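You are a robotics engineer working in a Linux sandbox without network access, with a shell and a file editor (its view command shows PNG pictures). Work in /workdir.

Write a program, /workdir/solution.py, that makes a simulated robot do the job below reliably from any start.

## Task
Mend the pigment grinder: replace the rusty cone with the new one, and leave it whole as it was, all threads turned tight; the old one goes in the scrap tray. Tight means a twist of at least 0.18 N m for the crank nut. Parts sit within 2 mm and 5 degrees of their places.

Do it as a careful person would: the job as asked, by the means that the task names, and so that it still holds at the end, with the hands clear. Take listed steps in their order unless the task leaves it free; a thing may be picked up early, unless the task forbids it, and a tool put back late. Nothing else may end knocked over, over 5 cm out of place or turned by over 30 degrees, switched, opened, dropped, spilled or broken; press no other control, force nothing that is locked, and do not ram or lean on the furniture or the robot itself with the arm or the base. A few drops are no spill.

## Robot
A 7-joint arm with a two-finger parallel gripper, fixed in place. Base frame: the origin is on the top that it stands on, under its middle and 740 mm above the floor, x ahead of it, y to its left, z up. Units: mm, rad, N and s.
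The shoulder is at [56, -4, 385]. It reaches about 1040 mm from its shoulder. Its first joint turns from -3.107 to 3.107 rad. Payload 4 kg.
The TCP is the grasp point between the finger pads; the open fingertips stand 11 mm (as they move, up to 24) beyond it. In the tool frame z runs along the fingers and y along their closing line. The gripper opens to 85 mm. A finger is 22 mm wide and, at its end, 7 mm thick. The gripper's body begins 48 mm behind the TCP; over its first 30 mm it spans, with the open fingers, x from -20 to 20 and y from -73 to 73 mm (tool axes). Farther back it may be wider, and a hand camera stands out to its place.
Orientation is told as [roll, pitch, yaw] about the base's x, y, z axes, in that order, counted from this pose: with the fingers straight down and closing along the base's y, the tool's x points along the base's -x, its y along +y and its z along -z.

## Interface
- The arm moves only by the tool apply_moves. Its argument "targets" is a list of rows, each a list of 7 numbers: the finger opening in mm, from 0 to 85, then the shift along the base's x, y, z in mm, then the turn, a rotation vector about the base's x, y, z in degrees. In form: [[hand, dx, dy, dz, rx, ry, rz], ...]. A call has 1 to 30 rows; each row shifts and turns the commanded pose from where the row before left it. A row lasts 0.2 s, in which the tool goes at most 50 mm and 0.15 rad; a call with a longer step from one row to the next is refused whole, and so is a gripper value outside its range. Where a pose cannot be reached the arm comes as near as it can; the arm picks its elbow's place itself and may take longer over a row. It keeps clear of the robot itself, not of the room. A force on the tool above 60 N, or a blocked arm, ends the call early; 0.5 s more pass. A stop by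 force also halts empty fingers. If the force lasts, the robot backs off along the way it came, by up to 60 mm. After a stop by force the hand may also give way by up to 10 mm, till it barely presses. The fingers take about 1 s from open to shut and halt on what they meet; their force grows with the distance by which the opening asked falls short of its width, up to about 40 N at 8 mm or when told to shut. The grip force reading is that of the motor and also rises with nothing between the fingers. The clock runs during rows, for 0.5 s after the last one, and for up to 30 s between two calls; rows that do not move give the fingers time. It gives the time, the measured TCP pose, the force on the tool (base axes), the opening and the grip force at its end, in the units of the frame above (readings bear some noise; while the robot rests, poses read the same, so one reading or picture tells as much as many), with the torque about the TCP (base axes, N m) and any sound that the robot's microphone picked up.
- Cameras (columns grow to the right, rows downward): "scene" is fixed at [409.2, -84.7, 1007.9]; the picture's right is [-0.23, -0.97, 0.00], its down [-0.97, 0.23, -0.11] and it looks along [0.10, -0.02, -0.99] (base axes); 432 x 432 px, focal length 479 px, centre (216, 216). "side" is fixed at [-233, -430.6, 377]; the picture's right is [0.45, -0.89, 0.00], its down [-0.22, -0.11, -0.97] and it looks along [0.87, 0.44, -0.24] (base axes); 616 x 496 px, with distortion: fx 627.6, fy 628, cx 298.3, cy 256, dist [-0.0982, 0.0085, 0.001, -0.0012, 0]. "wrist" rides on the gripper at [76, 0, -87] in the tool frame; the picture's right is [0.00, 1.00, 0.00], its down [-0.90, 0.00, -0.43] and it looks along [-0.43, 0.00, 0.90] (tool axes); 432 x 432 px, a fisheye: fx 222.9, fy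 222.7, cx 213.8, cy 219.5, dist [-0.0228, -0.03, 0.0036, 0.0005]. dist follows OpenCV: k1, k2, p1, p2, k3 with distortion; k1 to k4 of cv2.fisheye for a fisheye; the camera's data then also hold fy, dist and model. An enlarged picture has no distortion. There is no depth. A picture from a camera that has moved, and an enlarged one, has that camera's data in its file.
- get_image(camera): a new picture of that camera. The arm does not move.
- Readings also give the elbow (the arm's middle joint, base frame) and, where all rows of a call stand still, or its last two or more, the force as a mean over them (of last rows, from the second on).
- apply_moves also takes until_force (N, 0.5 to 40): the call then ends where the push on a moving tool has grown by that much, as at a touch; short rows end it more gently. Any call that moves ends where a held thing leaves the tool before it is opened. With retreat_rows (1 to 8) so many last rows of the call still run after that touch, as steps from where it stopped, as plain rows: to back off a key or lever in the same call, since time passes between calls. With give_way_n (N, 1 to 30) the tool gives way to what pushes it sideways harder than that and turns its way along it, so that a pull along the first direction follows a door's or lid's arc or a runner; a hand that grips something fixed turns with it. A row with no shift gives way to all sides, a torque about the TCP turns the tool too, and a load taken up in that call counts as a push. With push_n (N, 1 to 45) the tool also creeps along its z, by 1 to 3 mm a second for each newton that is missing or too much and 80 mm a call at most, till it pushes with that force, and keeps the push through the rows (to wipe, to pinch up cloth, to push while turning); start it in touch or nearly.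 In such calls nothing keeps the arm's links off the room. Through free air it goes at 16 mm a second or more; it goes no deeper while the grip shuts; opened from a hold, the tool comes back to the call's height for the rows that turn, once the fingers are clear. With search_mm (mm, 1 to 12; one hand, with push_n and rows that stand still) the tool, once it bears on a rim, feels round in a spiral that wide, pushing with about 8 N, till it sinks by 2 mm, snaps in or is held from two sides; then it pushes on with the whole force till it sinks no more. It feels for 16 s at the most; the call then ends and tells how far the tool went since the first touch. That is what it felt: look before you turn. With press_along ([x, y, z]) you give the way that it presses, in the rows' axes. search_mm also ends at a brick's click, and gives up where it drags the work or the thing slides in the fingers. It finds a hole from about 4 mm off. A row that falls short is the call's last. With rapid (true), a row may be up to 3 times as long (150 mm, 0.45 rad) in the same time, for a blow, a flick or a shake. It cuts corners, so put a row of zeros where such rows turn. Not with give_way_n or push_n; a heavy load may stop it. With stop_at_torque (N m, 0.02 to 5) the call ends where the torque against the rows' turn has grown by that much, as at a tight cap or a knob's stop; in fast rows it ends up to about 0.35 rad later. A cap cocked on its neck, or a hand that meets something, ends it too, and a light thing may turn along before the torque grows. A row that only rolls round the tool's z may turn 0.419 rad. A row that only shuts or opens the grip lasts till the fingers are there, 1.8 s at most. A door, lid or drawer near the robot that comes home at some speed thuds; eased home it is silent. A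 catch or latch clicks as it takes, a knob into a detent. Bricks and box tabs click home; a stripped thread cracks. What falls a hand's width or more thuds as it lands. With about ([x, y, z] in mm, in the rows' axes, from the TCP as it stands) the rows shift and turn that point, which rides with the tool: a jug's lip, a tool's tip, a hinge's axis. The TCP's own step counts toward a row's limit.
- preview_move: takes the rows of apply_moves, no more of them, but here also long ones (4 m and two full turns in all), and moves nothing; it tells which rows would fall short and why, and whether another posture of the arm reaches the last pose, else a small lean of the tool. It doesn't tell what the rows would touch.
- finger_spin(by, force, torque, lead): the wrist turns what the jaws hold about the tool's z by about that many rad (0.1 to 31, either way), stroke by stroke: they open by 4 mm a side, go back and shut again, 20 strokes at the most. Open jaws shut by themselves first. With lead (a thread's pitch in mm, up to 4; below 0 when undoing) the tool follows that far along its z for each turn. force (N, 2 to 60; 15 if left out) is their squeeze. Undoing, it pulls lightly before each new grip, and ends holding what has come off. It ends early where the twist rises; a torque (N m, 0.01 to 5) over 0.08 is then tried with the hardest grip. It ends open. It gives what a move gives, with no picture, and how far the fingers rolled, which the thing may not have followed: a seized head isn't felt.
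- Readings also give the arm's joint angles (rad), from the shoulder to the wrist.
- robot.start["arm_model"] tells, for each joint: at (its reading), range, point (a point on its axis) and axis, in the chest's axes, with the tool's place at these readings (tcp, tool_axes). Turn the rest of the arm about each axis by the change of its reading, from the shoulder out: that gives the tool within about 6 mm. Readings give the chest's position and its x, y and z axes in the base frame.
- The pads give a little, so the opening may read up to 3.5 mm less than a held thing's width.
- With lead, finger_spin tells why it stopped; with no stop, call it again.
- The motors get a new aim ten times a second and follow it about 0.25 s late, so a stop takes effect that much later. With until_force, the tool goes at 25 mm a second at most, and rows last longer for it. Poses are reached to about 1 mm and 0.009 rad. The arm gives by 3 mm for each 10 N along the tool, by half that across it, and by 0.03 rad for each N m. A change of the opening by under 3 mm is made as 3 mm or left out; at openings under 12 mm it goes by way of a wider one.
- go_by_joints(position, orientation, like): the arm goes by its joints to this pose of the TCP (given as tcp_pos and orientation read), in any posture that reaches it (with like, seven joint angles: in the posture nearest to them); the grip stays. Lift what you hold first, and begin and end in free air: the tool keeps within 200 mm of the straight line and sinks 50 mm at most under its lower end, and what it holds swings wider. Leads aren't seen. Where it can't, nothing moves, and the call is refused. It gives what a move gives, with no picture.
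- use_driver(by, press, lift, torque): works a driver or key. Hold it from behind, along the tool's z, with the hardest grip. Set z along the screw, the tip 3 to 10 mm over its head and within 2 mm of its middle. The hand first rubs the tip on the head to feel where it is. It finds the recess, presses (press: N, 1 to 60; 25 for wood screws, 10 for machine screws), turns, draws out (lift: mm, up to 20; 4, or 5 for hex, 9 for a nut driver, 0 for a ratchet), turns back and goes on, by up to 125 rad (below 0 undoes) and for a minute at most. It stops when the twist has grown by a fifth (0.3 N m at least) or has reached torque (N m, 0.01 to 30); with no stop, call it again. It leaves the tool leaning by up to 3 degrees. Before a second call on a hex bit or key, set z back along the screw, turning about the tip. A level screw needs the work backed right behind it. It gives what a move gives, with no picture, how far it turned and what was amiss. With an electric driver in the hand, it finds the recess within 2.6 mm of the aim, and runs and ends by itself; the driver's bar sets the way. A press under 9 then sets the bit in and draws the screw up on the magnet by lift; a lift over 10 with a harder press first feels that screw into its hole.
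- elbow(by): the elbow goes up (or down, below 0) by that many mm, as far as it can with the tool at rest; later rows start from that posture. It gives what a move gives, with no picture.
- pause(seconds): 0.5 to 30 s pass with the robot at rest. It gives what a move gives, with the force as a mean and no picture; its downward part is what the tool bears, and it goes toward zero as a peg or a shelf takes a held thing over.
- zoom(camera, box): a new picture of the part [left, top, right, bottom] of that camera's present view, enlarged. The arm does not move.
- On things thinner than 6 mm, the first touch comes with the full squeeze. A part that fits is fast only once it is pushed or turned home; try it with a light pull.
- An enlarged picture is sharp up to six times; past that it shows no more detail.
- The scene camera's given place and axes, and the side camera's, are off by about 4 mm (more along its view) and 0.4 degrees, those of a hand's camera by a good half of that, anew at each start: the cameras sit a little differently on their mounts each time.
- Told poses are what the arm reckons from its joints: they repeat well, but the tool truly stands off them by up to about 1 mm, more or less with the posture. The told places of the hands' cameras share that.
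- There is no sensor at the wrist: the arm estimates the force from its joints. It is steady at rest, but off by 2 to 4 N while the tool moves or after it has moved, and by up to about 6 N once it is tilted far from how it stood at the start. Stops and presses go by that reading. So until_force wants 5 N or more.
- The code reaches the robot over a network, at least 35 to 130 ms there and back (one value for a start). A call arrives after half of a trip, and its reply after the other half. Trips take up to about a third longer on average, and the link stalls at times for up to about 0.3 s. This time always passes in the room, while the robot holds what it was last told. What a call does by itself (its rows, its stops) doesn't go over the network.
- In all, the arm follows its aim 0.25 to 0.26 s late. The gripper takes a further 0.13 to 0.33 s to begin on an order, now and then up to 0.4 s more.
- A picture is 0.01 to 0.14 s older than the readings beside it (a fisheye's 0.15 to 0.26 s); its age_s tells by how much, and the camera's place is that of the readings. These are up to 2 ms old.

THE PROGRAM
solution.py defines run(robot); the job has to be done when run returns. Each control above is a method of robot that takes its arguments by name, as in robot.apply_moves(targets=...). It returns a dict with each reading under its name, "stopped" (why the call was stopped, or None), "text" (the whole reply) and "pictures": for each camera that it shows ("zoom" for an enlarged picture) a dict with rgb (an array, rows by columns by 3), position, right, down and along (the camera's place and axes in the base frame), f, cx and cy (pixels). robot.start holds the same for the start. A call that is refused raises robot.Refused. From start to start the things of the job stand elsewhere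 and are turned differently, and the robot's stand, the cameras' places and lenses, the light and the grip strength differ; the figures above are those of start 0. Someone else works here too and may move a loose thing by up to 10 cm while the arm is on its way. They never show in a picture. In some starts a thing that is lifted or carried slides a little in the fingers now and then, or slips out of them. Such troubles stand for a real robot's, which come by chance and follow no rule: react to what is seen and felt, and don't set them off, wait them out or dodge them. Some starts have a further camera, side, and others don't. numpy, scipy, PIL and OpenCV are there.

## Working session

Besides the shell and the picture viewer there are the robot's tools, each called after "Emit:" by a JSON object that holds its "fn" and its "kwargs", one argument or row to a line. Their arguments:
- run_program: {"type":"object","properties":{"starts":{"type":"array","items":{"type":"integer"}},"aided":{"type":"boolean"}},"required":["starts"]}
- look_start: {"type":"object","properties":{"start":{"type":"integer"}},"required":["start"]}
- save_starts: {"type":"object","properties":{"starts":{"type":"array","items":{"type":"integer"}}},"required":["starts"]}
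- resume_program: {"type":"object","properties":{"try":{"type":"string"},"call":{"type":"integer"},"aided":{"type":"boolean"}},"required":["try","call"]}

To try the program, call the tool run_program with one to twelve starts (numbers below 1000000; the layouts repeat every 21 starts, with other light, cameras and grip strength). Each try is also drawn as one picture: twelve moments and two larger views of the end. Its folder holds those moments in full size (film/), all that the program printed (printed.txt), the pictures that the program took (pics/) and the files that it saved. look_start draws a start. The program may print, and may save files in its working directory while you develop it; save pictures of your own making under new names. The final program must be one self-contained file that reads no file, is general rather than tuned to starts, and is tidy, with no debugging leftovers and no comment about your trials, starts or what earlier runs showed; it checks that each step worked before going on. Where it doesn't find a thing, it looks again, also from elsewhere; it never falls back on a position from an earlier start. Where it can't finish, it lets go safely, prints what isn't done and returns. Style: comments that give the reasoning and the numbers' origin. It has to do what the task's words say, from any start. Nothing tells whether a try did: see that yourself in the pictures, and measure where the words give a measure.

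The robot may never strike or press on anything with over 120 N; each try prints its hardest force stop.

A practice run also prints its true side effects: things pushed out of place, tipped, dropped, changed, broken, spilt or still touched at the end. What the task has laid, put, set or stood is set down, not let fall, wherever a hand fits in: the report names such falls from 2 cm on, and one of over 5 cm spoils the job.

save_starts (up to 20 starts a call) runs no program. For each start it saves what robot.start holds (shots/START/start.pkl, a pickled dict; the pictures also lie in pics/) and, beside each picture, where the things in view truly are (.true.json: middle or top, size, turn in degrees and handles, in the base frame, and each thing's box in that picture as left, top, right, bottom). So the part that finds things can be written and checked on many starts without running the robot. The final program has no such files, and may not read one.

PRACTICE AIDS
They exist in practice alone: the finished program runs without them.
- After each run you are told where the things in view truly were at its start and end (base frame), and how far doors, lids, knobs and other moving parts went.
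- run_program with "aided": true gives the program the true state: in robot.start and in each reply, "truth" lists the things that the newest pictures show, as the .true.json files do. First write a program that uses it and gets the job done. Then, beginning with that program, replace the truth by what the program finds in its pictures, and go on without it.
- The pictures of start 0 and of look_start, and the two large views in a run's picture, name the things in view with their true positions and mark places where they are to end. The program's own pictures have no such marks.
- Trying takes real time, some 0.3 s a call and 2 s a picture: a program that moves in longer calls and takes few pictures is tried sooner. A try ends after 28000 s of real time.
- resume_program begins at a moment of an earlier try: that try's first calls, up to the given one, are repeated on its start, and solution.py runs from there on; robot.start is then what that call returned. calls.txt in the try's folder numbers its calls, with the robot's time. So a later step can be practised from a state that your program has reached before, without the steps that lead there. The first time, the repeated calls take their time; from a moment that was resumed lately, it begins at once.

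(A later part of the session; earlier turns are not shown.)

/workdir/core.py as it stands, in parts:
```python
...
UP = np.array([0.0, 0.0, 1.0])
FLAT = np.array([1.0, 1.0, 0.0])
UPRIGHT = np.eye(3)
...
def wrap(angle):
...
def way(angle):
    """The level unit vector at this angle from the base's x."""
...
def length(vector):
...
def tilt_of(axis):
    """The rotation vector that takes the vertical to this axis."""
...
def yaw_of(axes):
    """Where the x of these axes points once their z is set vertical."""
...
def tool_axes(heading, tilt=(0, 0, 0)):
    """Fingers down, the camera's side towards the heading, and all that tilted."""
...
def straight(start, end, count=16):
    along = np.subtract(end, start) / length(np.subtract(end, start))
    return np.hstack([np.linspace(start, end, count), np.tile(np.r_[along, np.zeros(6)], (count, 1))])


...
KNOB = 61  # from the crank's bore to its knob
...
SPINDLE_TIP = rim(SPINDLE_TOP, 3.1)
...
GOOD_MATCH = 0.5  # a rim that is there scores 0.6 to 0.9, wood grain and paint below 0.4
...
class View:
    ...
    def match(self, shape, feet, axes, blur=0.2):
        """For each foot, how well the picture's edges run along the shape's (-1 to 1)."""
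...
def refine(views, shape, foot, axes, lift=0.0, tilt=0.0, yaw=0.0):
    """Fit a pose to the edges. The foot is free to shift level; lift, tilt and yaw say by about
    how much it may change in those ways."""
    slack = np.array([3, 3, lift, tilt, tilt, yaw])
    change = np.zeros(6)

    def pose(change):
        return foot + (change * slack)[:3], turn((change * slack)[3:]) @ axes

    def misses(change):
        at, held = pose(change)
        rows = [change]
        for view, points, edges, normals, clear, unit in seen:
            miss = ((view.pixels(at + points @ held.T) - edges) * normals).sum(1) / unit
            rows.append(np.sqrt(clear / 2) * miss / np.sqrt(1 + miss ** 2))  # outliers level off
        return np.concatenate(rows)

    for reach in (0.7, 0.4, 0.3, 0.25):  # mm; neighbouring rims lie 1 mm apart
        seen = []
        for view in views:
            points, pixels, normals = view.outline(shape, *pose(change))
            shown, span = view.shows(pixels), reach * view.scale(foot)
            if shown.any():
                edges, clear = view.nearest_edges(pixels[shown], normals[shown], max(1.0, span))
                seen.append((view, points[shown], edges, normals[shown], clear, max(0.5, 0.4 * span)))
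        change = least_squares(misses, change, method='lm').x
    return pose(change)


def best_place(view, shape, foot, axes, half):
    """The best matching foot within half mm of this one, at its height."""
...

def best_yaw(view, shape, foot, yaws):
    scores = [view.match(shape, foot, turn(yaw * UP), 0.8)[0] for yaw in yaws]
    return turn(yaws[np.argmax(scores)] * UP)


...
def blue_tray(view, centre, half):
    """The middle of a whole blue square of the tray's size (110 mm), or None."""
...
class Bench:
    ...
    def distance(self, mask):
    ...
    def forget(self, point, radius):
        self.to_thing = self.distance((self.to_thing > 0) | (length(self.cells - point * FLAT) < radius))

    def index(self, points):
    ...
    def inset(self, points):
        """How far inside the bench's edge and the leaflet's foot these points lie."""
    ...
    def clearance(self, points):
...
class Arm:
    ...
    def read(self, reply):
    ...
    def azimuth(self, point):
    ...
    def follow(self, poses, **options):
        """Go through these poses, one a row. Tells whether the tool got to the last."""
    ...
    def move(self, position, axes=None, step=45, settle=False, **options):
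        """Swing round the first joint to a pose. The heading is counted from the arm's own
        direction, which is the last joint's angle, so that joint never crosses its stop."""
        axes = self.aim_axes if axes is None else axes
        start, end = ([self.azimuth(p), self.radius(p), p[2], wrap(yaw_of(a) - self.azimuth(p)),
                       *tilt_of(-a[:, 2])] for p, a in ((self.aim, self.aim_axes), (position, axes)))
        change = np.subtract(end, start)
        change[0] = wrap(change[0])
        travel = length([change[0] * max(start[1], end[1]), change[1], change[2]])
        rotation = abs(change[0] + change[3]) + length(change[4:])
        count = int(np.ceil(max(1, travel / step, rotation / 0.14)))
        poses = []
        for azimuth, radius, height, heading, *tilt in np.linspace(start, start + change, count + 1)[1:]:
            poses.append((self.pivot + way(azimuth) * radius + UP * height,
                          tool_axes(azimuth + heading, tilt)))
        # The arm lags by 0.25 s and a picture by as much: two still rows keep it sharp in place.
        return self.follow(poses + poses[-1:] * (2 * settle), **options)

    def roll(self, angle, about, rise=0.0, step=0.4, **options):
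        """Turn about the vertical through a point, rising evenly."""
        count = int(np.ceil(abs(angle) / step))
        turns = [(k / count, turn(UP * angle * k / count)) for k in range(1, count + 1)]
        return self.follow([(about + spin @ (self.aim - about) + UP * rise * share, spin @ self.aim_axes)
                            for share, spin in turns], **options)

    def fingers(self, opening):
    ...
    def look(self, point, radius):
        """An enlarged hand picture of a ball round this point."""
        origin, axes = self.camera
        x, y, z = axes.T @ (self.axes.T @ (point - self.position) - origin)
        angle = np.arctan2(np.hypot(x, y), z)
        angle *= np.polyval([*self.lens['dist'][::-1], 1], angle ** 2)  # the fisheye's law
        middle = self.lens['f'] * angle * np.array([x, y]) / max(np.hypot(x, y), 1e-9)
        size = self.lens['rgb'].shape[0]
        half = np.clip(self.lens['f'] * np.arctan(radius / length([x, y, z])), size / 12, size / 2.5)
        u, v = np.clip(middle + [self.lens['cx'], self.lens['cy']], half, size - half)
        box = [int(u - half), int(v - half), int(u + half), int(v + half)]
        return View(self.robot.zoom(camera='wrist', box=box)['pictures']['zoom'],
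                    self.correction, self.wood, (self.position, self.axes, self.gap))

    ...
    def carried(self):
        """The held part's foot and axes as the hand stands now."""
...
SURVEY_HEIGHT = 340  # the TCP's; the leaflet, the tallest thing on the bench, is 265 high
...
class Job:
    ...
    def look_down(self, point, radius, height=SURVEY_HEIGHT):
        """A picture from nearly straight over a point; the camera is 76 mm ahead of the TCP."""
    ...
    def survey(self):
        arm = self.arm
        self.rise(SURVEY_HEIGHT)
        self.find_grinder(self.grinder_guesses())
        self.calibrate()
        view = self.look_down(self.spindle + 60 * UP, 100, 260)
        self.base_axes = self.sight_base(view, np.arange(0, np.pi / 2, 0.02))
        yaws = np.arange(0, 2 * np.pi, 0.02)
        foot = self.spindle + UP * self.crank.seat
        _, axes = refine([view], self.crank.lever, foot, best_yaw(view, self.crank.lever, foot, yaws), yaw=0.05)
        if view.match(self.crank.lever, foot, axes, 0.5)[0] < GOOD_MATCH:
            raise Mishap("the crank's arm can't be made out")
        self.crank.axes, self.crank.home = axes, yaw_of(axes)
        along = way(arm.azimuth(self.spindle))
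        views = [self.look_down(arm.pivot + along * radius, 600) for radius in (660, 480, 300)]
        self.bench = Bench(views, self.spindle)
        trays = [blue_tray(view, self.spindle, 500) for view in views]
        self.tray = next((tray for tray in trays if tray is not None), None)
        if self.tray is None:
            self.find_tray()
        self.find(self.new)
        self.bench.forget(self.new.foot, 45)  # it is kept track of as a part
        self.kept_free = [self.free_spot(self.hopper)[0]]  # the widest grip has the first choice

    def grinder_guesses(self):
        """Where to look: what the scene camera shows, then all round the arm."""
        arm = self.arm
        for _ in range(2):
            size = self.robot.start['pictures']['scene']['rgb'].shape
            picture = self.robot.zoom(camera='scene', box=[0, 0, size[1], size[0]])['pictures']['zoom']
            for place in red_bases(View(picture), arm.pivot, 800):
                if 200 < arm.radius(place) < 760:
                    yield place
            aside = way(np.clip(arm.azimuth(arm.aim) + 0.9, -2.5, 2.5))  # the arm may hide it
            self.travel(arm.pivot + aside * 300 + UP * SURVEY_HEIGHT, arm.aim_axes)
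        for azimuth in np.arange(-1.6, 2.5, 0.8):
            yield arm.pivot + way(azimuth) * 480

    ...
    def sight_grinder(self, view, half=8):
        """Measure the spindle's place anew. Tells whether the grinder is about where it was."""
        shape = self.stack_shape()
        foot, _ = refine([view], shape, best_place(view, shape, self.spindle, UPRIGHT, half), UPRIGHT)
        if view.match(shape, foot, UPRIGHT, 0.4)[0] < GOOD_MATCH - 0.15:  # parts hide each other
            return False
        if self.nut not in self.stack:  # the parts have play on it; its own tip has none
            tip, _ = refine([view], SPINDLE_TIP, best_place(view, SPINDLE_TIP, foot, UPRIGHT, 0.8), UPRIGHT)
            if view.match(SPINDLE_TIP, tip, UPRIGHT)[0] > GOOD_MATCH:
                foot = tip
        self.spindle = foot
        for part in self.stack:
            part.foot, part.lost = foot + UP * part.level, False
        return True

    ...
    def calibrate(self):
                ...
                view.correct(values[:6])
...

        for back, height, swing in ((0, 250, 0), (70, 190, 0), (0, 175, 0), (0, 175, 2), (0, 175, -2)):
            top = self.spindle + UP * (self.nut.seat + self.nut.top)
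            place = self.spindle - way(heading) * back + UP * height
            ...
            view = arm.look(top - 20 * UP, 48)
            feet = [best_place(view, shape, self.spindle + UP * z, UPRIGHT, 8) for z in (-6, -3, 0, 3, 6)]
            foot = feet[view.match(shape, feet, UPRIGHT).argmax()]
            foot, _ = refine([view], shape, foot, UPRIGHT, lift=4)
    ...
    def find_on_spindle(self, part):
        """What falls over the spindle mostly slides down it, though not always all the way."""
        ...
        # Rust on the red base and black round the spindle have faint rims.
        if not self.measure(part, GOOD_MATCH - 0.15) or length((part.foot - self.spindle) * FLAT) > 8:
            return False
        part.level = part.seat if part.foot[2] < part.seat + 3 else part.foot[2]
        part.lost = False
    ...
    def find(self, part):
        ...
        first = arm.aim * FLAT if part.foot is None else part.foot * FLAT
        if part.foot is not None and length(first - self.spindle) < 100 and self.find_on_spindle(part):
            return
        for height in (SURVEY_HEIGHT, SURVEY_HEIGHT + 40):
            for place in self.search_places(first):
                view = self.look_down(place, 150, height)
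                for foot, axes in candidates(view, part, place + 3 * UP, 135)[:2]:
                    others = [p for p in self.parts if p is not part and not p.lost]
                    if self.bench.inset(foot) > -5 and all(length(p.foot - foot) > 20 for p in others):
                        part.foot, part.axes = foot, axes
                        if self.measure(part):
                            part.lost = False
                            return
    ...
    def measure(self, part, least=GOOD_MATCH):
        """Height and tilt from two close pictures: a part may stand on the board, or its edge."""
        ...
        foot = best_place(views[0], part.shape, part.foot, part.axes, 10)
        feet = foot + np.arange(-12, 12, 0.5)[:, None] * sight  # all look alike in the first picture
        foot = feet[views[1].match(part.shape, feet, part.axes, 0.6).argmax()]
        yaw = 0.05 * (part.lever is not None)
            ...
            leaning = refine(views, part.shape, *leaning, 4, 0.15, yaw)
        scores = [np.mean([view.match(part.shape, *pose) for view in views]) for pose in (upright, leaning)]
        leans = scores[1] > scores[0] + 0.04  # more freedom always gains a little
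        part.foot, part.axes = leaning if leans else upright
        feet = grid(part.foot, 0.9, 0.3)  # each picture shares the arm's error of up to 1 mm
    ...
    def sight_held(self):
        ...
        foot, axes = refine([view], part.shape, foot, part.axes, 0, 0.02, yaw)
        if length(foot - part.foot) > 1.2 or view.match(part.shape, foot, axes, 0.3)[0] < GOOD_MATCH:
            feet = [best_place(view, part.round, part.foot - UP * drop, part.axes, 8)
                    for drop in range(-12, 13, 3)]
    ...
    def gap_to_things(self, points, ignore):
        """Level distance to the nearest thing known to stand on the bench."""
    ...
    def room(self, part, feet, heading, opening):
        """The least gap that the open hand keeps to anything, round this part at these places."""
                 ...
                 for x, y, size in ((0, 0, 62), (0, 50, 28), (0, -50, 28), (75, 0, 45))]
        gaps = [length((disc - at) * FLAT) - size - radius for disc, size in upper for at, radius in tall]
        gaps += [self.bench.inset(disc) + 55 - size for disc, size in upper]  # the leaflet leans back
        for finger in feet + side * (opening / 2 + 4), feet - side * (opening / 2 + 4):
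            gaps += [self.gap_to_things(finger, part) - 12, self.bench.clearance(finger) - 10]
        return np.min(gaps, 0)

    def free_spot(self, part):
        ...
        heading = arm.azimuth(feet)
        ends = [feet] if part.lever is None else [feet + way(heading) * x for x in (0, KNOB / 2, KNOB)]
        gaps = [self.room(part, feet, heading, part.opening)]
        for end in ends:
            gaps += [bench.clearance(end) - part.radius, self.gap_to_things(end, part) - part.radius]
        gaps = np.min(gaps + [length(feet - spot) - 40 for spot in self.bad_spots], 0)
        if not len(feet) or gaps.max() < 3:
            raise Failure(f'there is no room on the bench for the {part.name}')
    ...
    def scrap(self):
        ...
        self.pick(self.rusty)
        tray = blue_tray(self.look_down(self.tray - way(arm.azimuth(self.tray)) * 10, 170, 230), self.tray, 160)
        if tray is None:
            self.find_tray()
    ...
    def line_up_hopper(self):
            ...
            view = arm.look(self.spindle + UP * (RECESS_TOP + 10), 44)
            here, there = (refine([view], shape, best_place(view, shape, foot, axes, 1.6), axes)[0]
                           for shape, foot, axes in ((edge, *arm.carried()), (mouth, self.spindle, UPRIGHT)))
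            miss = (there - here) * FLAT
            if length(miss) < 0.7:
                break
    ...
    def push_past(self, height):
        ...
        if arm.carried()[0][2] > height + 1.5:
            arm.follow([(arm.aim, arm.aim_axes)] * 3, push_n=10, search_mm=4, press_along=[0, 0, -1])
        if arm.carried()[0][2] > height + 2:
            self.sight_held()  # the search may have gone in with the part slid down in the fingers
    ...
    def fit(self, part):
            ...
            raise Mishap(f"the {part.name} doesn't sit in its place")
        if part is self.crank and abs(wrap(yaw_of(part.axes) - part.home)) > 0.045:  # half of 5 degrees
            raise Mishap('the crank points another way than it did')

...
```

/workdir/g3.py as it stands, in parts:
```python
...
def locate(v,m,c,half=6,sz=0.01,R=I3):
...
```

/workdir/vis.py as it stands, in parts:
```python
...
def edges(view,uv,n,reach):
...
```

```bash
cd /workdir; python - <<'E'
s=open('core.py').read()
def R(a,b):
    global s
    assert s.count(a)==1,(s.count(a),a)
    s=s.replace(a,b)
R("""    return np.hstack([np.linspace(start, end, count), np.tile(np.r_[along, np.zeros(6)], (count, 1))])
""","""    return np.hstack([np.linspace(start, end, count), np.tile(along, (count, 1)),
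                      np.zeros((count, 6))])
""")
R("""                seen.append((view, points[shown], edges, normals[shown], clear, max(0.5, 0.4 * span)))
""","""                unit = max(0.5, 0.4 * span)
                seen.append((view, points[shown], edges, normals[shown], clear, unit))
""")
R("""        self.to_thing = self.distance((self.to_thing > 0) | (length(self.cells - point * FLAT) < radius))
""","""        near = length(self.cells - point * FLAT) < radius
        self.to_thing = self.distance((self.to_thing > 0) | near)
""")
R("""                       *tilt_of(-a[:, 2])] for p, a in ((self.aim, self.aim_axes), (position, axes)))
""","""                       *tilt_of(-a[:, 2])]
                      for p, a in ((self.aim, self.aim_axes), (position, axes)))
""")
R("""        poses = []
        for azimuth, radius, height, heading, *tilt in np.linspace(start, start + change, count + 1)[1:]:
            poses.append((self.pivot + way(azimuth) * radius + UP * height,
                          tool_axes(azimuth + heading, tilt)))
""","""        stations = np.linspace(start, start + change, count + 1)[1:]
        poses = [(self.pivot + way(angle) * radius + UP * height, tool_axes(angle + heading, tilt))
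                 for angle, radius, height, heading, *tilt in stations]
""")
R("""        return self.follow([(about + spin @ (self.aim - about) + UP * rise * share, spin @ self.aim_axes)
                            for share, spin in turns], **options)
""","""        poses = [(about + spin @ (self.aim - about) + UP * rise * share, spin @ self.aim_axes)
                 for share, spin in turns]
        return self.follow(poses)
""")
R("def roll(self, angle, about, rise=0.0, step=0.4, **options):","def roll(self, angle, about, rise=0.0):")
R("count = int(np.ceil(abs(angle) / step))","count = int(np.ceil(abs(angle) / 0.4))  # a row may roll by 0.419")
R("""        half = np.clip(self.lens['f'] * np.arctan(radius / length([x, y, z])), size / 12, size / 2.5)
""","""        half = self.lens['f'] * np.arctan(radius / length([x, y, z]))
        half = np.clip(half, size / 12, size / 2.5)  # past six times it gets no sharper
""")
R("""        yaws = np.arange(0, 2 * np.pi, 0.02)
        foot = self.spindle + UP * self.crank.seat
        _, axes = refine([view], self.crank.lever, foot, best_yaw(view, self.crank.lever, foot, yaws), yaw=0.05)
""","""        foot = self.spindle + UP * self.crank.seat
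        axes = best_yaw(view, self.crank.lever, foot, np.arange(0, 2 * np.pi, 0.02))
        _, axes = refine([view], self.crank.lever, foot, axes, yaw=0.05)
""")
R("""        for _ in range(2):
            size = self.robot.start['pictures']['scene']['rgb'].shape
            picture = self.robot.zoom(camera='scene', box=[0, 0, size[1], size[0]])['pictures']['zoom']
""","""        rows, columns = self.robot.start['pictures']['scene']['rgb'].shape[:2]
        for _ in range(2):
            picture = self.robot.zoom(camera='scene', box=[0, 0, columns, rows])['pictures']['zoom']
""")
R("""def best_yaw(view, shape, foot, yaws):
""","""def locate(view, shape, foot, axes, half):
    \"\"\"The same, fitted to the edges.\"\"\"
    return refine([view], shape, best_place(view, shape, foot, axes, half), axes)[0]


def best_yaw(view, shape, foot, yaws):
""")
R("""        foot, _ = refine([view], shape, best_place(view, shape, self.spindle, UPRIGHT, half), UPRIGHT)
""","""        foot = locate(view, shape, self.spindle, UPRIGHT, half)
""")
R("""            tip, _ = refine([view], SPINDLE_TIP, best_place(view, SPINDLE_TIP, foot, UPRIGHT, 0.8), UPRIGHT)
""","""            tip = locate(view, SPINDLE_TIP, foot, UPRIGHT, 0.8)
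""")
R("""        for back, height, swing in ((0, 250, 0), (70, 190, 0), (0, 175, 0), (0, 175, 2), (0, 175, -2)):
""","""        stations = (0, 250, 0), (70, 190, 0), (0, 175, 0), (0, 175, 2), (0, 175, -2)
        for back, height, swing in stations:
""")
R("""            feet = [best_place(view, shape, self.spindle + UP * z, UPRIGHT, 8) for z in (-6, -3, 0, 3, 6)]
""","""            feet = [best_place(view, shape, self.spindle + UP * lift, UPRIGHT, 8)
                    for lift in range(-6, 7, 3)]
""")
R("""        if not self.measure(part, GOOD_MATCH - 0.15) or length((part.foot - self.spindle) * FLAT) > 8:
            return False
""","""        seen = self.measure(part, GOOD_MATCH - 0.15)
        if not seen or length((part.foot - self.spindle) * FLAT) > 8:
            return False
""")
R("""        if part.foot is not None and length(first - self.spindle) < 100 and self.find_on_spindle(part):
            return
        for height in (SURVEY_HEIGHT, SURVEY_HEIGHT + 40):
""","""        by_grinder = part.foot is not None and length(first - self.spindle) < 100
        if by_grinder and self.find_on_spindle(part):
            return
        others = [other.foot for other in self.parts if other is not part and not other.lost]
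        for height in (SURVEY_HEIGHT, SURVEY_HEIGHT + 40):
""")
R("""                    others = [p for p in self.parts if p is not part and not p.lost]
                    if self.bench.inset(foot) > -5 and all(length(p.foot - foot) > 20 for p in others):
                        part.foot, part.axes = foot, axes
                        if self.measure(part):
""","""                    if self.bench.inset(foot) > -5 and all(length(at - foot) > 20 for at in others):
                        part.foot, part.axes = foot, axes
                        # A part that lies upside down would seem to be sunk into the bench.
                        if self.measure(part) and part.foot[2] > -4:
""")
R("""        feet = foot + np.arange(-12, 12, 0.5)[:, None] * sight  # all look alike in the first picture
""","""        feet = foot + np.arange(-12, 12, 0.5)[:, None] * sight  # all alike in the first picture
""")
R("""        scores = [np.mean([view.match(part.shape, *pose) for view in views]) for pose in (upright, leaning)]
""","""        scores = [np.mean([view.match(part.shape, *pose) for view in views])
                  for pose in (upright, leaning)]
""")
R("""        if length(foot - part.foot) > 1.2 or view.match(part.shape, foot, axes, 0.3)[0] < GOOD_MATCH:
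""","""        moved = length(foot - part.foot) > 1.2
        if moved or view.match(part.shape, foot, axes, 0.3)[0] < GOOD_MATCH:
""")
R("""        gaps = [length((disc - at) * FLAT) - size - radius for disc, size in upper for at, radius in tall]
        gaps += [self.bench.inset(disc) + 55 - size for disc, size in upper]  # the leaflet leans back
""","""        gaps = [length((disc - at) * FLAT) - size - radius
                for disc, size in upper for at, radius in tall]
        # The leaflet leans back from its foot, which leaves more room at their height.
        gaps += [self.bench.inset(disc) + 55 - size for disc, size in upper]
""")
R("""        ends = [feet] if part.lever is None else [feet + way(heading) * x for x in (0, KNOB / 2, KNOB)]
        gaps = [self.room(part, feet, heading, part.opening)]
        for end in ends:
            gaps += [bench.clearance(end) - part.radius, self.gap_to_things(end, part) - part.radius]
""","""        gaps = [self.room(part, feet, heading, part.opening)]
        for along in (0,) if part.lever is None else (0, KNOB / 2, KNOB):
            at = feet + way(heading) * along
            gaps += [bench.clearance(at) - part.radius, self.gap_to_things(at, part) - part.radius]
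""")
R("""        tray = blue_tray(self.look_down(self.tray - way(arm.azimuth(self.tray)) * 10, 170, 230), self.tray, 160)
""","""        view = self.look_down(self.tray - way(arm.azimuth(self.tray)) * 10, 170, 230)
        tray = blue_tray(view, self.tray, 160)
""")
R("""            here, there = (refine([view], shape, best_place(view, shape, foot, axes, 1.6), axes)[0]
                           for shape, foot, axes in ((edge, *arm.carried()), (mouth, self.spindle, UPRIGHT)))
            miss = (there - here) * FLAT
""","""            here = locate(view, edge, *arm.carried(), 1.6)
            miss = (locate(view, mouth, self.spindle, UPRIGHT, 1.6) - here) * FLAT
""")
R("""            arm.follow([(arm.aim, arm.aim_axes)] * 3, push_n=10, search_mm=4, press_along=[0, 0, -1])
""","""            still = [(arm.aim, arm.aim_axes)] * 3
            arm.follow(still, push_n=10, search_mm=4, press_along=[0, 0, -1])
""")
R("""        if part is self.crank and abs(wrap(yaw_of(part.axes) - part.home)) > 0.045:  # half of 5 degrees
""","""        turned = abs(wrap(yaw_of(part.axes) - part.home))
        if part is self.crank and turned > 0.045:  # half of the 5 degrees allowed
""")
open('core.py','w').write(s)
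E
awk 'length>100{print FILENAME":"FNR": "$0}' core.py; python smoke.py; grep -n "roll(" core.py; cp core.py solution.py; python -c "import solution"
```

```text
rusty cone 54 46 [433. 414.   0.]
new cone 32 46 [433. 414.   0.]
hopper 54 80 [445. 396.   0.]
cover 54 46 [445. 396.   0.]
crank 90 46 [445. 384.   0.]
nut 57 37 [433. 414.   0.]
542:    def roll(self, angle, about, rise=0.0):
1209:            arm.roll(-sense * STROKE / 2 - wound, self.spindle)
1214:        arm.roll(sense * STROKE, self.spindle, sense * RISE)
1262:        arm.roll(-STROKE, arm.carried()[0], -RISE)
```

Emit:
{"fn": "run_program", "kwargs": {
  "starts": [20,63,64,65,66,67,68,69,70,71,72,73],
  "aided": false
}}

```text
start 20: the program ran to its end; ended at 629 s after 372 calls; force stops 0; side effects: none; picture: runs/027_start20/film.png
truly, at the start (base frame, mm): pigment grinder middle [344.0, -92.0, 65.0], turned 64.0 degrees; new cone middle [197.0, -54.0, 25.0], turned -122.0 degrees; grinder hopper middle [344.0, -92.0, 68.0], turned 64.0 degrees; hopper cover middle [344.0, -92.0, 95.0], turned 64.0 degrees; grinder crank middle [357.0, -65.0, 121.0], turned 64.0 degrees; crank nut middle [344.0, -92.0, 128.0], turned 64.0 degrees; scrap top [619.0, -56.0, 4.0], turned -15.0 degrees; scrap tray middle [619.0, -56.0, 13.0], turned -15.0 degrees; grinder leaflet middle [360.0, 132.0, 133.0], turned 0.0 degrees
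truly, at the end (base frame, mm): pigment grinder middle [345.0, -92.0, 65.0], turned 64.0 degrees; new cone middle [345.0, -92.0, 63.0], turned -130.0 degrees; grinder hopper middle [345.0, -91.0, 68.0], turned 63.0 degrees; hopper cover middle [345.0, -92.0, 95.0], turned 63.0 degrees; grinder crank middle [359.0, -67.0, 121.0], turned 60.0 degrees; crank nut middle [345.0, -92.0, 128.0], turned 168.0 degrees; rusty cone middle [620.0, -57.0, 21.0], turned 76.0 degrees; scrap top [619.0, -56.0, 4.0], turned -15.0 degrees; grinder leaflet middle [360.0, 132.0, 133.0], turned 0.0 degrees; spares board middle [160.0, -30.0, 9.0], turned 0.0 degrees; letter r block middle [100.0, -182.0, 12.0], turned -14.0 degrees; scrap tray middle [619.0, -56.0, 13.0], turned -15.0 degrees
truly, parts that move: white flat box right side turns from 90 (shut) to 0 (open) degrees: 0 at the start, 0 to 0 on the way, 0 at the end; white flat box right back ear turns from 90 (shut) to 0 (open) degrees: 0 at the start, 0 to 0 on the way, 0 at the end; white flat box right front ear turns from 90 (shut) to 0 (open) degrees: -0 at the start, -0 to -0 on the way, -0 at the end; white flat box right lid wing turns from 90 (shut) to 0 (open) degrees: 0 at the start, 0 to 0 on the way, 0 at the end; watercolour tin lid turns from 0 (shut) to 112 (open) degrees: 112 at the start, 112 to 112 on the way, 112 at the end

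start 63: the program ran to its end; ended at 604 s after 372 calls; force stops 0; side effects: none; picture: runs/027_start63/film.png
truly, at the start (base frame, mm): pigment grinder middle [435.0, -20.0, 65.0], turned -11.0 degrees; new cone middle [213.0, -12.0, 25.0], turned -17.0 degrees; grinder hopper middle [435.0, -20.0, 68.0], turned -11.0 degrees; hopper cover middle [435.0, -20.0, 95.0], turned -11.0 degrees; grinder crank middle [464.0, -25.0, 121.0], turned -11.0 degrees; crank nut middle [435.0, -20.0, 128.0], turned -11.0 degrees; scrap top [736.0, -11.0, 4.0], turned 7.0 degrees
truly, at the end (base frame, mm): pigment grinder middle [435.0, -20.0, 65.0], turned -11.0 degrees; new cone middle [435.0, -19.0, 63.0], turned -26.0 degrees; grinder hopper middle [434.0, -19.0, 68.0], turned -11.0 degrees; hopper cover middle [435.0, -20.0, 95.0], turned -11.0 degrees; grinder crank middle [464.0, -25.0, 121.0], turned -12.0 degrees; crank nut middle [435.0, -20.0, 128.0], turned 94.0 degrees; rusty cone middle [737.0, -11.0, 21.0], turned -9.0 degrees; scrap top [736.0, -11.0, 4.0], turned 7.0 degrees; grinder leaflet middle [450.0, 181.0, 133.0], turned -1.0 degrees; spares board middle [213.0, -11.0, 9.0], turned -17.0 degrees; letter r block middle [200.0, -132.0, 12.0], turned -14.0 degrees; scrap tray middle [736.0, -11.0, 13.0], turned 7.0 degrees
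truly, parts that move: white flat box right side turns from 90 (shut) to 0 (open) degrees: 0 at the start, 0 to 0 on the way, 0 at the end; white flat box right back ear turns from 90 (shut) to 0 (open) degrees: 0 at the start, 0 to 0 on the way, 0 at the end; white flat box back wall turns from 90 (shut) to 0 (open) degrees: -0 at the start, -0 to -0 on the way, -0 at the end; white flat box right front ear turns from 90 (shut) to 0 (open) degrees: -0 at the start, -0 to -0 on the way, -0 at the end; white flat box front wall turns from 90 (shut) to 0 (open) degrees: -0 at the start, -0 to -0 on the way, -0 at the end; white flat box inner wall turns from 90 (shut) to 0 (open) degrees: -0 at the start, -0 to -0 on the way, -0 at the end; white flat box right lid wing turns from 90 (shut) to 0 (open) degrees: 0 at the start, 0 to 0 on the way, 0 at the end; white flat box lid turns from 90 (shut) to 0 (open) degrees: 0 at the start, 0 to 0 on the way, 0 at the end

start 64: the program ran to its end; ended at 624 s after 374 calls; force stops 0; side effects: none; picture: runs/027_start64/film.png
truly, at the start (base frame, mm): pigment grinder middle [459.0, -146.0, 65.0], turned 31.0 degrees; new cone middle [226.0, -43.0, 25.0], turned 154.0 degrees; grinder hopper middle [459.0, -146.0, 68.0], turned 31.0 degrees; hopper cover middle [459.0, -146.0, 95.0], turned 31.0 degrees; grinder crank middle [484.0, -131.0, 121.0], turned 31.0 degrees; crank nut middle [459.0, -146.0, 128.0], turned 31.0 degrees; scrap top [666.0, -54.0, 4.0], turned 8.0 degrees; letter r block middle [150.0, -182.0, 12.0], turned -14.0 degrees
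truly, at the end (base frame, mm): pigment grinder middle [460.0, -146.0, 65.0], turned 31.0 degrees; new cone middle [460.0, -146.0, 63.0], turned 137.0 degrees; grinder hopper middle [461.0, -146.0, 68.0], turned 31.0 degrees; hopper cover middle [460.0, -146.0, 95.0], turned 32.0 degrees; grinder crank middle [484.0, -130.0, 121.0], turned 33.0 degrees; crank nut middle [460.0, -146.0, 128.0], turned 126.0 degrees; rusty cone middle [665.0, -55.0, 21.0], turned 46.0 degrees; scrap top [666.0, -54.0, 4.0], turned 8.0 degrees; grinder leaflet middle [423.0, 132.0, 133.0], turned 0.0 degrees; scrap tray middle [666.0, -54.0, 13.0], turned 8.0 degrees; letter r block middle [150.0, -182.0, 12.0], turned -14.0 degrees; spares board middle [185.0, -34.0, 9.0], turned 13.0 degrees
truly, parts that move: white flat box right back ear turns from 90 (shut) to 0 (open) degrees: 0 at the start, 0 to 0 on the way, 0 at the end; white flat box right lid wing turns from 90 (shut) to 0 (open) degrees: 0 at the start, 0 to 0 on the way, 0 at the end; white flat box right side turns from 90 (shut) to 0 (open) degrees: 0 at the start, 0 to 0 on the way, 0 at the end; watercolour tin lid turns from 0 (shut) to 112 (open) degrees: 112 at the start, 112 to 112 on the way, 112 at the end

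start 65: the program ran to its end; ended at 635 s after 387 calls; force stops 0; side effects: none; picture: runs/027_start65/film.png
truly, at the start (base frame, mm): pigment grinder middle [236.0, 490.0, 65.0], turned 128.0 degrees; new cone middle [153.0, 269.0, 23.0], turned 107.0 degrees; grinder hopper middle [236.0, 490.0, 68.0], turned 128.0 degrees; hopper cover middle [236.0, 490.0, 95.0], turned 128.0 degrees; grinder crank middle [218.0, 513.0, 121.0], turned 128.0 degrees; crank nut middle [236.0, 490.0, 128.0], turned 128.0 degrees; scrap top [149.0, 738.0, 4.0], turned 88.0 degrees; grinder leaflet middle [-32.0, 460.0, 133.0], turned 90.0 degrees; spares board middle [124.0, 223.0, 9.0], turned 86.0 degrees; scrap tray middle [149.0, 738.0, 13.0], turned 88.0 degrees; letter r block middle [282.0, 200.0, 12.0], turned 76.0 degrees
truly, at the end (base frame, mm): pigment grinder middle [236.0, 490.0, 65.0], turned 128.0 degrees; new cone middle [236.0, 489.0, 63.0], turned 149.0 degrees; grinder hopper middle [235.0, 490.0, 68.0], turned 128.0 degrees; hopper cover middle [235.0, 489.0, 95.0], turned 130.0 degrees; grinder crank middle [217.0, 512.0, 121.0], turned 129.0 degrees; crank nut middle [236.0, 490.0, 128.0], turned -124.0 degrees; rusty cone middle [148.0, 734.0, 21.0], turned 150.0 degrees; scrap top [149.0, 738.0, 4.0], turned 88.0 degrees; grinder leaflet middle [-32.0, 460.0, 133.0], turned 90.0 degrees; letter r block middle [282.0, 200.0, 12.0], turned 76.0 degrees; scrap tray middle [149.0, 738.0, 13.0], turned 88.0 degrees; spares board middle [124.0, 223.0, 9.0], turned 86.0 degrees
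truly, parts that move: white flat box right back ear turns from 90 (shut) to 0 (open) degrees: 0 at the start, 0 to 0 on the way, 0 at the end; white flat box right side turns from 90 (shut) to 0 (open) degrees: 0 at the start, 0 to 0 on the way, 0 at the end; white flat box right lid wing turns from 90 (shut) to 0 (open) degrees: 0 at the start, 0 to 0 on the way, 0 at the end; watercolour tin lid turns from 0 (shut) to 112 (open) degrees: 112 at the start, 112 to 112 on the way, 112 at the end

start 66: the program ran to its end; ended at 595 s after 370 calls; force stops 0; side effects: none; picture: runs/027_start66/film.png
truly, at the start (base frame, mm): pigment grinder middle [466.0, -44.0, 65.0], turned 47.0 degrees; new cone middle [296.0, -29.0, 22.0], turned 173.0 degrees; grinder hopper middle [466.0, -44.0, 68.0], turned 47.0 degrees; hopper cover middle [466.0, -44.0, 95.0], turned 47.0 degrees; grinder crank middle [486.0, -23.0, 121.0], turned 47.0 degrees; crank nut middle [466.0, -44.0, 128.0], turned 47.0 degrees; scrap top [707.0, -1.0, 4.0], turned -4.0 degrees; grinder leaflet middle [466.0, 179.0, 133.0], turned 0.0 degrees; etching paper middle [310.0, 420.0, 110.0], its own corners [[405.0, 345.0, 110.0], [405.0, 495.0, 110.0], [215.0, 495.0, 110.0], [215.0, 345.0, 110.0]], 100% lying open
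truly, at the end (base frame, mm): pigment grinder middle [466.0, -44.0, 65.0], turned 47.0 degrees; new cone middle [466.0, -44.0, 63.0], turned 175.0 degrees; grinder hopper middle [467.0, -44.0, 68.0], turned 49.0 degrees; hopper cover middle [466.0, -44.0, 95.0], turned 48.0 degrees; grinder crank middle [485.0, -22.0, 121.0], turned 49.0 degrees; crank nut middle [466.0, -44.0, 128.0], turned 140.0 degrees; rusty cone middle [707.0, -1.0, 21.0], turned 54.0 degrees; scrap top [707.0, -1.0, 4.0], turned -4.0 degrees; grinder leaflet middle [466.0, 179.0, 133.0], turned 0.0 degrees; spares board middle [240.0, 8.0, 9.0], turned 4.0 degrees; scrap tray middle [707.0, -1.0, 13.0], turned -4.0 degrees; letter r block middle [200.0, -132.0, 12.0], turned -14.0 degrees
truly, parts that move: white flat box right back ear turns from 90 (shut) to 0 (open) degrees: 0 at the start, 0 to 0 on the way, 0 at the end; white flat box right side turns from 90 (shut) to 0 (open) degrees: 0 at the start, 0 to 0 on the way, 0 at the end; white flat box right lid wing turns from 90 (shut) to 0 (open) degrees: 0 at the start, 0 to 0 on the way, 0 at the end; white flat box right front ear turns from 90 (shut) to 0 (open) degrees: -0 at the start, -0 to -0 on the way, -0 at the end; watercolour tin lid turns from 0 (shut) to 112 (open) degrees: 112 at the start, 112 to 112 on the way, 112 at the end

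start 67: the program ran to its end; ended at 621 s after 376 calls; force stops 0; side effects: none; picture: runs/027_start67/film.png
truly, at the start (base frame, mm): pigment grinder middle [467.0, -96.0, 65.0], turned 20.0 degrees; new cone middle [255.0, -72.0, 22.0], turned -33.0 degrees; grinder hopper middle [467.0, -96.0, 68.0], turned 20.0 degrees; hopper cover middle [467.0, -96.0, 95.0], turned 20.0 degrees; grinder crank middle [494.0, -86.0, 121.0], turned 20.0 degrees; crank nut middle [467.0, -96.0, 128.0], turned 20.0 degrees; scrap top [664.0, -57.0, 4.0], turned -18.0 degrees; grinder leaflet middle [410.0, 132.0, 133.0], turned 0.0 degrees; scrap tray middle [664.0, -57.0, 13.0], turned -18.0 degrees
truly, at the end (base frame, mm): pigment grinder middle [467.0, -96.0, 65.0], turned 20.0 degrees; new cone middle [466.0, -96.0, 63.0], turned -36.0 degrees; grinder hopper middle [467.0, -96.0, 68.0], turned 21.0 degrees; hopper cover middle [467.0, -96.0, 95.0], turned 8.0 degrees; grinder crank middle [494.0, -86.0, 121.0], turned 20.0 degrees; crank nut middle [467.0, -96.0, 128.0], turned 117.0 degrees; rusty cone middle [665.0, -56.0, 21.0], turned 28.0 degrees; scrap top [664.0, -57.0, 4.0], turned -18.0 degrees; grinder leaflet middle [410.0, 132.0, 133.0], turned 0.0 degrees; scrap tray middle [664.0, -57.0, 13.0], turned -18.0 degrees; spares board middle [195.0, -52.0, 9.0], turned 10.0 degrees; letter r block middle [150.0, -182.0, 12.0], turned -14.0 degrees

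start 68: the program ran to its end; ended at 640 s after 384 calls; force stops 0; side effects: none; picture: runs/027_start68/film.png
truly, at the start (base frame, mm): pigment grinder middle [393.0, -69.0, 65.0], turned 33.0 degrees; new cone middle [250.0, 23.0, 25.0], turned -2.0 degrees; grinder hopper middle [393.0, -69.0, 68.0], turned 33.0 degrees; hopper cover middle [393.0, -69.0, 95.0], turned 33.0 degrees; grinder crank middle [417.0, -54.0, 121.0], turned 33.0 degrees; crank nut middle [393.0, -69.0, 128.0], turned 33.0 degrees; scrap top [734.0, -2.0, 4.0], turned -2.0 degrees; letter r block middle [200.0, -132.0, 12.0], turned -14.0 degrees; spares board middle [250.0, 23.0, 9.0], turned -2.0 degrees; scrap tray middle [734.0, -2.0, 13.0], turned -2.0 degrees
truly, at the end (base frame, mm): pigment grinder middle [393.0, -69.0, 65.0], turned 33.0 degrees; new cone middle [392.0, -69.0, 63.0], turned -22.0 degrees; grinder hopper middle [393.0, -69.0, 68.0], turned 32.0 degrees; hopper cover middle [393.0, -69.0, 95.0], turned 32.0 degrees; grinder crank middle [417.0, -53.0, 121.0], turned 33.0 degrees; crank nut middle [393.0, -69.0, 128.0], turned 95.0 degrees; rusty cone middle [735.0, -1.0, 21.0], turned 44.0 degrees; scrap top [734.0, -2.0, 4.0], turned -2.0 degrees; letter r block middle [200.0, -132.0, 12.0], turned -14.0 degrees; spares board middle [250.0, 23.0, 9.0], turned -2.0 degrees; grinder leaflet middle [460.0, 182.0, 133.0], turned 0.0 degrees

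start 69: the program ran to its end; ended at 674 s after 338 calls; force stops 0; side effects: none; picture: runs/027_start69/film.png
truly, at the start (base frame, mm): pigment grinder middle [307.0, 250.0, 65.0], turned 4.0 degrees; new cone middle [189.0, 158.0, 23.0], turned -55.0 degrees; grinder hopper middle [307.0, 250.0, 68.0], turned 4.0 degrees; hopper cover middle [307.0, 250.0, 95.0], turned 4.0 degrees; grinder crank middle [336.0, 252.0, 121.0], turned 4.0 degrees; crank nut middle [307.0, 250.0, 128.0], turned 4.0 degrees; scrap top [428.0, 419.0, 4.0], turned 48.0 degrees; grinder leaflet middle [167.0, 427.0, 133.0], turned 44.0 degrees; etching paper middle [-113.0, 481.0, 110.0], its own corners [[7.0, 495.0, 110.0], [-99.0, 601.0, 110.0], [-233.0, 467.0, 110.0], [-127.0, 361.0, 110.0]], 100% lying open; scrap tray middle [428.0, 419.0, 13.0], turned 48.0 degrees; spares board middle [128.0, 153.0, 9.0], turned 59.0 degrees
truly, at the end (base frame, mm): pigment grinder middle [307.0, 250.0, 65.0], turned 4.0 degrees; new cone middle [307.0, 250.0, 63.0], turned -68.0 degrees; grinder hopper middle [306.0, 250.0, 68.0], turned 5.0 degrees; hopper cover middle [306.0, 250.0, 95.0], turned 4.0 degrees; grinder crank middle [400.0, 233.0, 11.0], turned -18.0 degrees; crank nut middle [420.0, 566.0, 9.0], turned 35.0 degrees; rusty cone middle [427.0, 418.0, 21.0], turned 10.0 degrees; scrap top [428.0, 419.0, 4.0], turned 48.0 degrees; etching paper middle [-113.0, 481.0, 110.0], its own corners [[7.0, 495.0, 110.0], [-99.0, 601.0, 110.0], [-233.0, 467.0, 110.0], [-127.0, 361.0, 110.0]], 100% lying open; proof book middle [-339.0, 283.0, 120.0], turned 143.0 degrees; grinder leaflet middle [167.0, 427.0, 133.0], turned 44.0 degrees; spares board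 middle [128.0, 153.0, 9.0], turned 59.0 degrees
solution.py:279: RuntimeWarning: Mean of empty slice.
  scores.append(((field[index[..., 1], index[..., 0]] * wanted).real * shown).mean(1))
  ret = um.true_divide(
Stopped: the crank is nowhere to be seen standing. Not done: fit the crank; screw on the nut and tighten it.

start 70: the program ran to its end; ended at 615 s after 393 calls; force stops 0; side effects: none; picture: runs/027_start70/film.png
truly, at the start (base frame, mm): pigment grinder middle [487.0, -92.0, 65.0], turned -20.0 degrees; new cone middle [242.0, -45.0, 25.0], turned -151.0 degrees; grinder hopper middle [487.0, -92.0, 68.0], turned -20.0 degrees; hopper cover middle [487.0, -92.0, 95.0], turned -20.0 degrees; grinder crank middle [514.0, -102.0, 121.0], turned -20.0 degrees; crank nut middle [487.0, -92.0, 128.0], turned -20.0 degrees; scrap top [678.0, -1.0, 4.0], turned 15.0 degrees; grinder leaflet middle [378.0, 139.0, 133.0], turned 0.0 degrees; etching paper middle [260.0, 370.0, 110.0], its own corners [[355.0, 295.0, 110.0], [355.0, 445.0, 110.0], [165.0, 445.0, 110.0], [165.0, 295.0, 110.0]], 100% lying open
truly, at the end (base frame, mm): pigment grinder middle [486.0, -92.0, 65.0], turned -21.0 degrees; new cone middle [486.0, -92.0, 63.0], turned -149.0 degrees; grinder hopper middle [486.0, -92.0, 68.0], turned -21.0 degrees; hopper cover middle [486.0, -92.0, 95.0], turned -22.0 degrees; grinder crank middle [513.0, -103.0, 121.0], turned -22.0 degrees; crank nut middle [486.0, -92.0, 128.0], turned -150.0 degrees; rusty cone middle [678.0, -1.0, 21.0], turned -7.0 degrees; scrap top [678.0, -1.0, 4.0], turned 15.0 degrees; grinder leaflet middle [378.0, 139.0, 133.0], turned 0.0 degrees; scrap tray middle [678.0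, -1.0, 13.0], turned 15.0 degrees; spares board middle [198.0, -31.0, 9.0], turned 13.0 degrees; letter r block middle [150.0, -182.0, 12.0], turned -14.0 degrees
truly, parts that move: white flat box right back ear turns from 90 (shut) to 0 (open) degrees: 0 at the start, 0 to 0 on the way, 0 at the end; white flat box right lid wing turns from 90 (shut) to 0 (open) degrees: 0 at the start, 0 to 0 on the way, 0 at the end; white flat box right side turns from 90 (shut) to 0 (open) degrees: 0 at the start, 0 to 0 on the way, 0 at the end; white flat box right front ear turns from 90 (shut) to 0 (open) degrees: -0 at the start, -0 to -0 on the way, -0 at the end; watercolour tin lid turns from 0 (shut) to 112 (open) degrees: 112 at the start, 112 to 112 on the way, 112 at the end

start 71: the program ran to its end; ended at 677 s after 408 calls; force stops 0; side effects: none; picture: runs/027_start71/film.png
truly, at the start (base frame, mm): pigment grinder middle [182.0, 524.0, 65.0], turned 91.0 degrees; new cone middle [158.0, 236.0, 25.0], turned 81.0 degrees; grinder hopper middle [182.0, 524.0, 68.0], turned 91.0 degrees; hopper cover middle [182.0, 524.0, 95.0], turned 91.0 degrees; grinder crank middle [181.0, 553.0, 121.0], turned 91.0 degrees; crank nut middle [182.0, 524.0, 128.0], turned 91.0 degrees; scrap top [154.0, 719.0, 4.0], turned 94.0 degrees; grinder leaflet middle [-32.0, 460.0, 133.0], turned 90.0 degrees; letter r block middle [282.0, 200.0, 12.0], turned 76.0 degrees; spares board middle [158.0, 236.0, 9.0], turned 81.0 degrees; scrap tray middle [154.0, 719.0, 13.0], turned 94.0 degrees
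truly, at the end (base frame, mm): pigment grinder middle [181.0, 523.0, 65.0], turned 91.0 degrees; new cone middle [181.0, 523.0, 63.0], turned 100.0 degrees; grinder hopper middle [182.0, 523.0, 68.0], turned -163.0 degrees; hopper cover middle [181.0, 523.0, 95.0], turned 100.0 degrees; grinder crank middle [181.0, 552.0, 121.0], turned 92.0 degrees; crank nut middle [181.0, 523.0, 128.0], turned -38.0 degrees; rusty cone middle [156.0, 717.0, 21.0], turned 105.0 degrees; scrap top [154.0, 719.0, 4.0], turned 94.0 degrees; grinder leaflet middle [-32.0, 460.0, 133.0], turned 90.0 degrees; scrap tray middle [154.0, 719.0, 13.0], turned 94.0 degrees; spares board middle [158.0, 236.0, 9.0], turned 81.0 degrees; letter r block middle [282.0, 200.0, 12.0], turned 76.0 degrees

start 72: the program ran to its end; ended at 613 s after 369 calls; force stops 0; side effects: none; picture: runs/027_start72/film.png
truly, at the start (base frame, mm): pigment grinder middle [353.0, 379.0, 65.0], turned 50.0 degrees; new cone middle [174.0, 240.0, 25.0], turned -136.0 degrees; grinder hopper middle [353.0, 379.0, 68.0], turned 50.0 degrees; hopper cover middle [353.0, 379.0, 95.0], turned 50.0 degrees; grinder crank middle [372.0, 401.0, 121.0], turned 50.0 degrees; crank nut middle [353.0, 379.0, 128.0], turned 50.0 degrees; scrap top [435.0, 499.0, 4.0], turned 54.0 degrees; grinder leaflet middle [143.0, 476.0, 133.0], turned 45.0 degrees; spares board middle [134.0, 239.0, 9.0], turned 33.0 degrees; letter r block middle [199.0, 83.0, 12.0], turned 31.0 degrees; scrap tray middle [435.0, 499.0, 13.0], turned 54.0 degrees
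truly, at the end (base frame, mm): pigment grinder middle [353.0, 379.0, 65.0], turned 50.0 degrees; new cone middle [353.0, 379.0, 63.0], turned -150.0 degrees; grinder hopper middle [353.0, 379.0, 68.0], turned 46.0 degrees; hopper cover middle [352.0, 378.0, 95.0], turned 50.0 degrees; grinder crank middle [372.0, 401.0, 121.0], turned 49.0 degrees; crank nut middle [353.0, 379.0, 128.0], turned 149.0 degrees; rusty cone middle [435.0, 499.0, 21.0], turned 51.0 degrees; scrap top [435.0, 499.0, 4.0], turned 54.0 degrees; scrap tray middle [435.0, 499.0, 13.0], turned 54.0 degrees; grinder leaflet middle [143.0, 476.0, 133.0], turned 45.0 degrees; spares board middle [134.0, 239.0, 9.0], turned 33.0 degrees; letter r block middle [199.0, 83.0, 12.0], turned 31.0 degrees
truly, parts that move: white flat box right back ear turns from 90 (shut) to 0 (open) degrees: 0 at the start, 0 to 0 on the way, 0 at the end; white flat box right side turns from 90 (shut) to 0 (open) degrees: 0 at the start, 0 to 0 on the way, 0 at the end; white flat box right front ear turns from 90 (shut) to 0 (open) degrees: -0 at the start, -0 to -0 on the way, -0 at the end

start 73: the program ran to its end; ended at 631 s after 388 calls; force stops 0; side effects: none; picture: runs/027_start73/film.png
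truly, at the start (base frame, mm): pigment grinder middle [320.0, 360.0, 65.0], turned 81.0 degrees; new cone middle [128.0, 244.0, 22.0], turned 147.0 degrees; grinder hopper middle [320.0, 360.0, 68.0], turned 81.0 degrees; hopper cover middle [320.0, 360.0, 95.0], turned 81.0 degrees; grinder crank middle [324.0, 389.0, 121.0], turned 81.0 degrees; crank nut middle [320.0, 360.0, 128.0], turned 81.0 degrees; scrap top [470.0, 553.0, 4.0], turned 43.0 degrees
truly, at the end (base frame, mm): pigment grinder middle [320.0, 360.0, 65.0], turned 81.0 degrees; new cone middle [319.0, 359.0, 63.0], turned 122.0 degrees; grinder hopper middle [319.0, 359.0, 68.0], turned 81.0 degrees; hopper cover middle [320.0, 360.0, 95.0], turned 44.0 degrees; grinder crank middle [325.0, 388.0, 121.0], turned 79.0 degrees; crank nut middle [320.0, 360.0, 128.0], turned 175.0 degrees; rusty cone middle [470.0, 552.0, 21.0], turned 76.0 degrees; scrap top [470.0, 553.0, 4.0], turned 43.0 degrees; grinder leaflet middle [161.0, 489.0, 133.0], turned 45.0 degrees; scrap tray middle [470.0, 553.0, 13.0], turned 43.0 degrees; spares board middle [95.0, 203.0, 9.0], turned 52.0 degrees; letter r block middle [199.0, 83.0, 12.0], turned 31.0 degrees; white flat box right back ear middle [342.0, 364.0, -168.0], turned to 0.0 degrees (shut 90.0, open 0.0)
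truly, parts that move: white flat box right back ear turns from 90 (shut) to 0 (open) degrees: 0 at the start, 0 to 0 on the way, 0 at the end; white flat box right side turns from 90 (shut) to 0 (open) degrees: 0 at the start, 0 to 0 on the way, 0 at the end; white flat box right lid wing turns from 90 (shut) to 0 (open) degrees: 0 at the start, 0 to 0 on the way, 0 at the end; white flat box right front ear turns from 90 (shut) to 0 (open) degrees: -0 at the start, -0 to -0 on the way, -0 at the end; watercolour tin lid turns from 0 (shut) to 112 (open) degrees: 112 at the start, 112 to 112 on the way, 112 at the end
```

```bash
cd /workdir; diff core.py solution.py && echo same; ls runs/027_start69 runs/027_start69/film | head -40; ls runs/027_start69/pics | tail -50 | tr '\n' ' '; cat runs/027_start69/printed.txt; sed -n 270,338p runs/027_start69/calls.txt | cut -c1-150
```

```text
same
runs/027_start69:
calls.txt
film
film.png
pics
printed.txt
solution.py

runs/027_start69/film:
00_0s.png
01_25s.png
02_73s.png
03_98s.png
04_125s.png
05_158s.png
06_212s.png
07_263s.png
08_329s.png
09_409s.png
10_551s.png
11_674s.png
326_zoom.json 326_zoom.png 329_zoom.json 329_zoom.png 331_zoom.json 331_zoom.png 333_zoom.json 333_zoom.png 336_zoom.json 336_zoom.png 338_zoom.json 338_zoom.png 341_zoom.json 341_zoom.png 343_zoom.json 343_zoom.png 345_zoom.json 345_zoom.png 348_zoom.json 348_zoom.png 350_zoom.json 350_zoom.png 352_zoom.json 352_zoom.png 356_zoom.json 356_zoom.png 358_zoom.json 358_zoom.png 360_zoom.json 360_zoom.png 363_zoom.json 363_zoom.png 365_zoom.json 365_zoom.png 367_zoom.json 367_zoom.png 369_zoom.json 369_zoom.png 372_zoom.json 372_zoom.png 374_zoom.json 374_zoom.png 376_zoom.json 376_zoom.png 378_zoom.json 378_zoom.png 381_zoom.json 381_zoom.png 383_zoom.json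 383_zoom.png solution.py:279: RuntimeWarning: Mean of empty slice.
  scores.append(((field[index[..., 1], index[..., 0]] * wanted).real * shown).mean(1))
numpy/_core/_methods.py:136: RuntimeWarning: invalid value encountered in divide
  ret = um.true_divide(
Stopped: the crank is nowhere to be seen standing. Not done: fit the crank; screw on the nut and tighten it.
270 399.4 s zoom
271 400.5 s apply_moves
272 401.6 s apply_moves
273 401.7 s zoom
274 404.2 s apply_moves
275 406.6 s apply_moves
276 406.6 s zoom
277 409.1 s apply_moves
278 409.2 s zoom
279 411.9 s apply_moves
280 411.9 s zoom
281 413.8 s apply_moves
282 413.9 s zoom
283 416.1 s apply_moves
284 417.9 s apply_moves
285 419.2 s apply_moves
286 419.3 s zoom
287 427.5 s apply_moves
288 427.6 s zoom
289 440.0 s apply_moves
290 440.1 s zoom
291 451.7 s apply_moves
292 451.7 s zoom
293 459.3 s apply_moves
294 459.4 s zoom
295 466.2 s apply_moves
296 466.2 s zoom
297 475.9 s apply_moves
298 475.9 s zoom
299 492.4 s apply_moves
300 492.4 s zoom
301 499.1 s apply_moves
302 499.2 s zoom
303 507.7 s apply_moves
304 507.8 s zoom
305 520.2 s apply_moves
306 520.2 s zoom
307 531.8 s apply_moves
308 531.9 s zoom
309 543.4 s apply_moves
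310 543.4 s zoom
311 550.8 s apply_moves
312 554.6 s apply_moves
313 554.7 s zoom
314 564.5 s apply_moves
315 564.6 s zoom
316 577.8 s apply_moves
317 577.9 s zoom
318 586.4 s apply_moves
319 586.5 s zoom
320 594.0 s apply_moves
321 594.1 s zoom
322 600.7 s apply_moves
323 600.7 s zoom
324 612.3 s apply_moves
325 612.4 s zoom
326 623.9 s apply_moves
327 623.9 s zoom
328 629.4 s apply_moves
329 629.5 s zoom
330 637.1 s apply_moves
331 637.2 s zoom
332 649.6 s apply_moves
333 649.7 s zoom
334 659.8 s apply_moves
335 659.8 s zoom
336 666.8 s apply_moves
337 666.9 s zoom
338 674.0 s apply_moves
```

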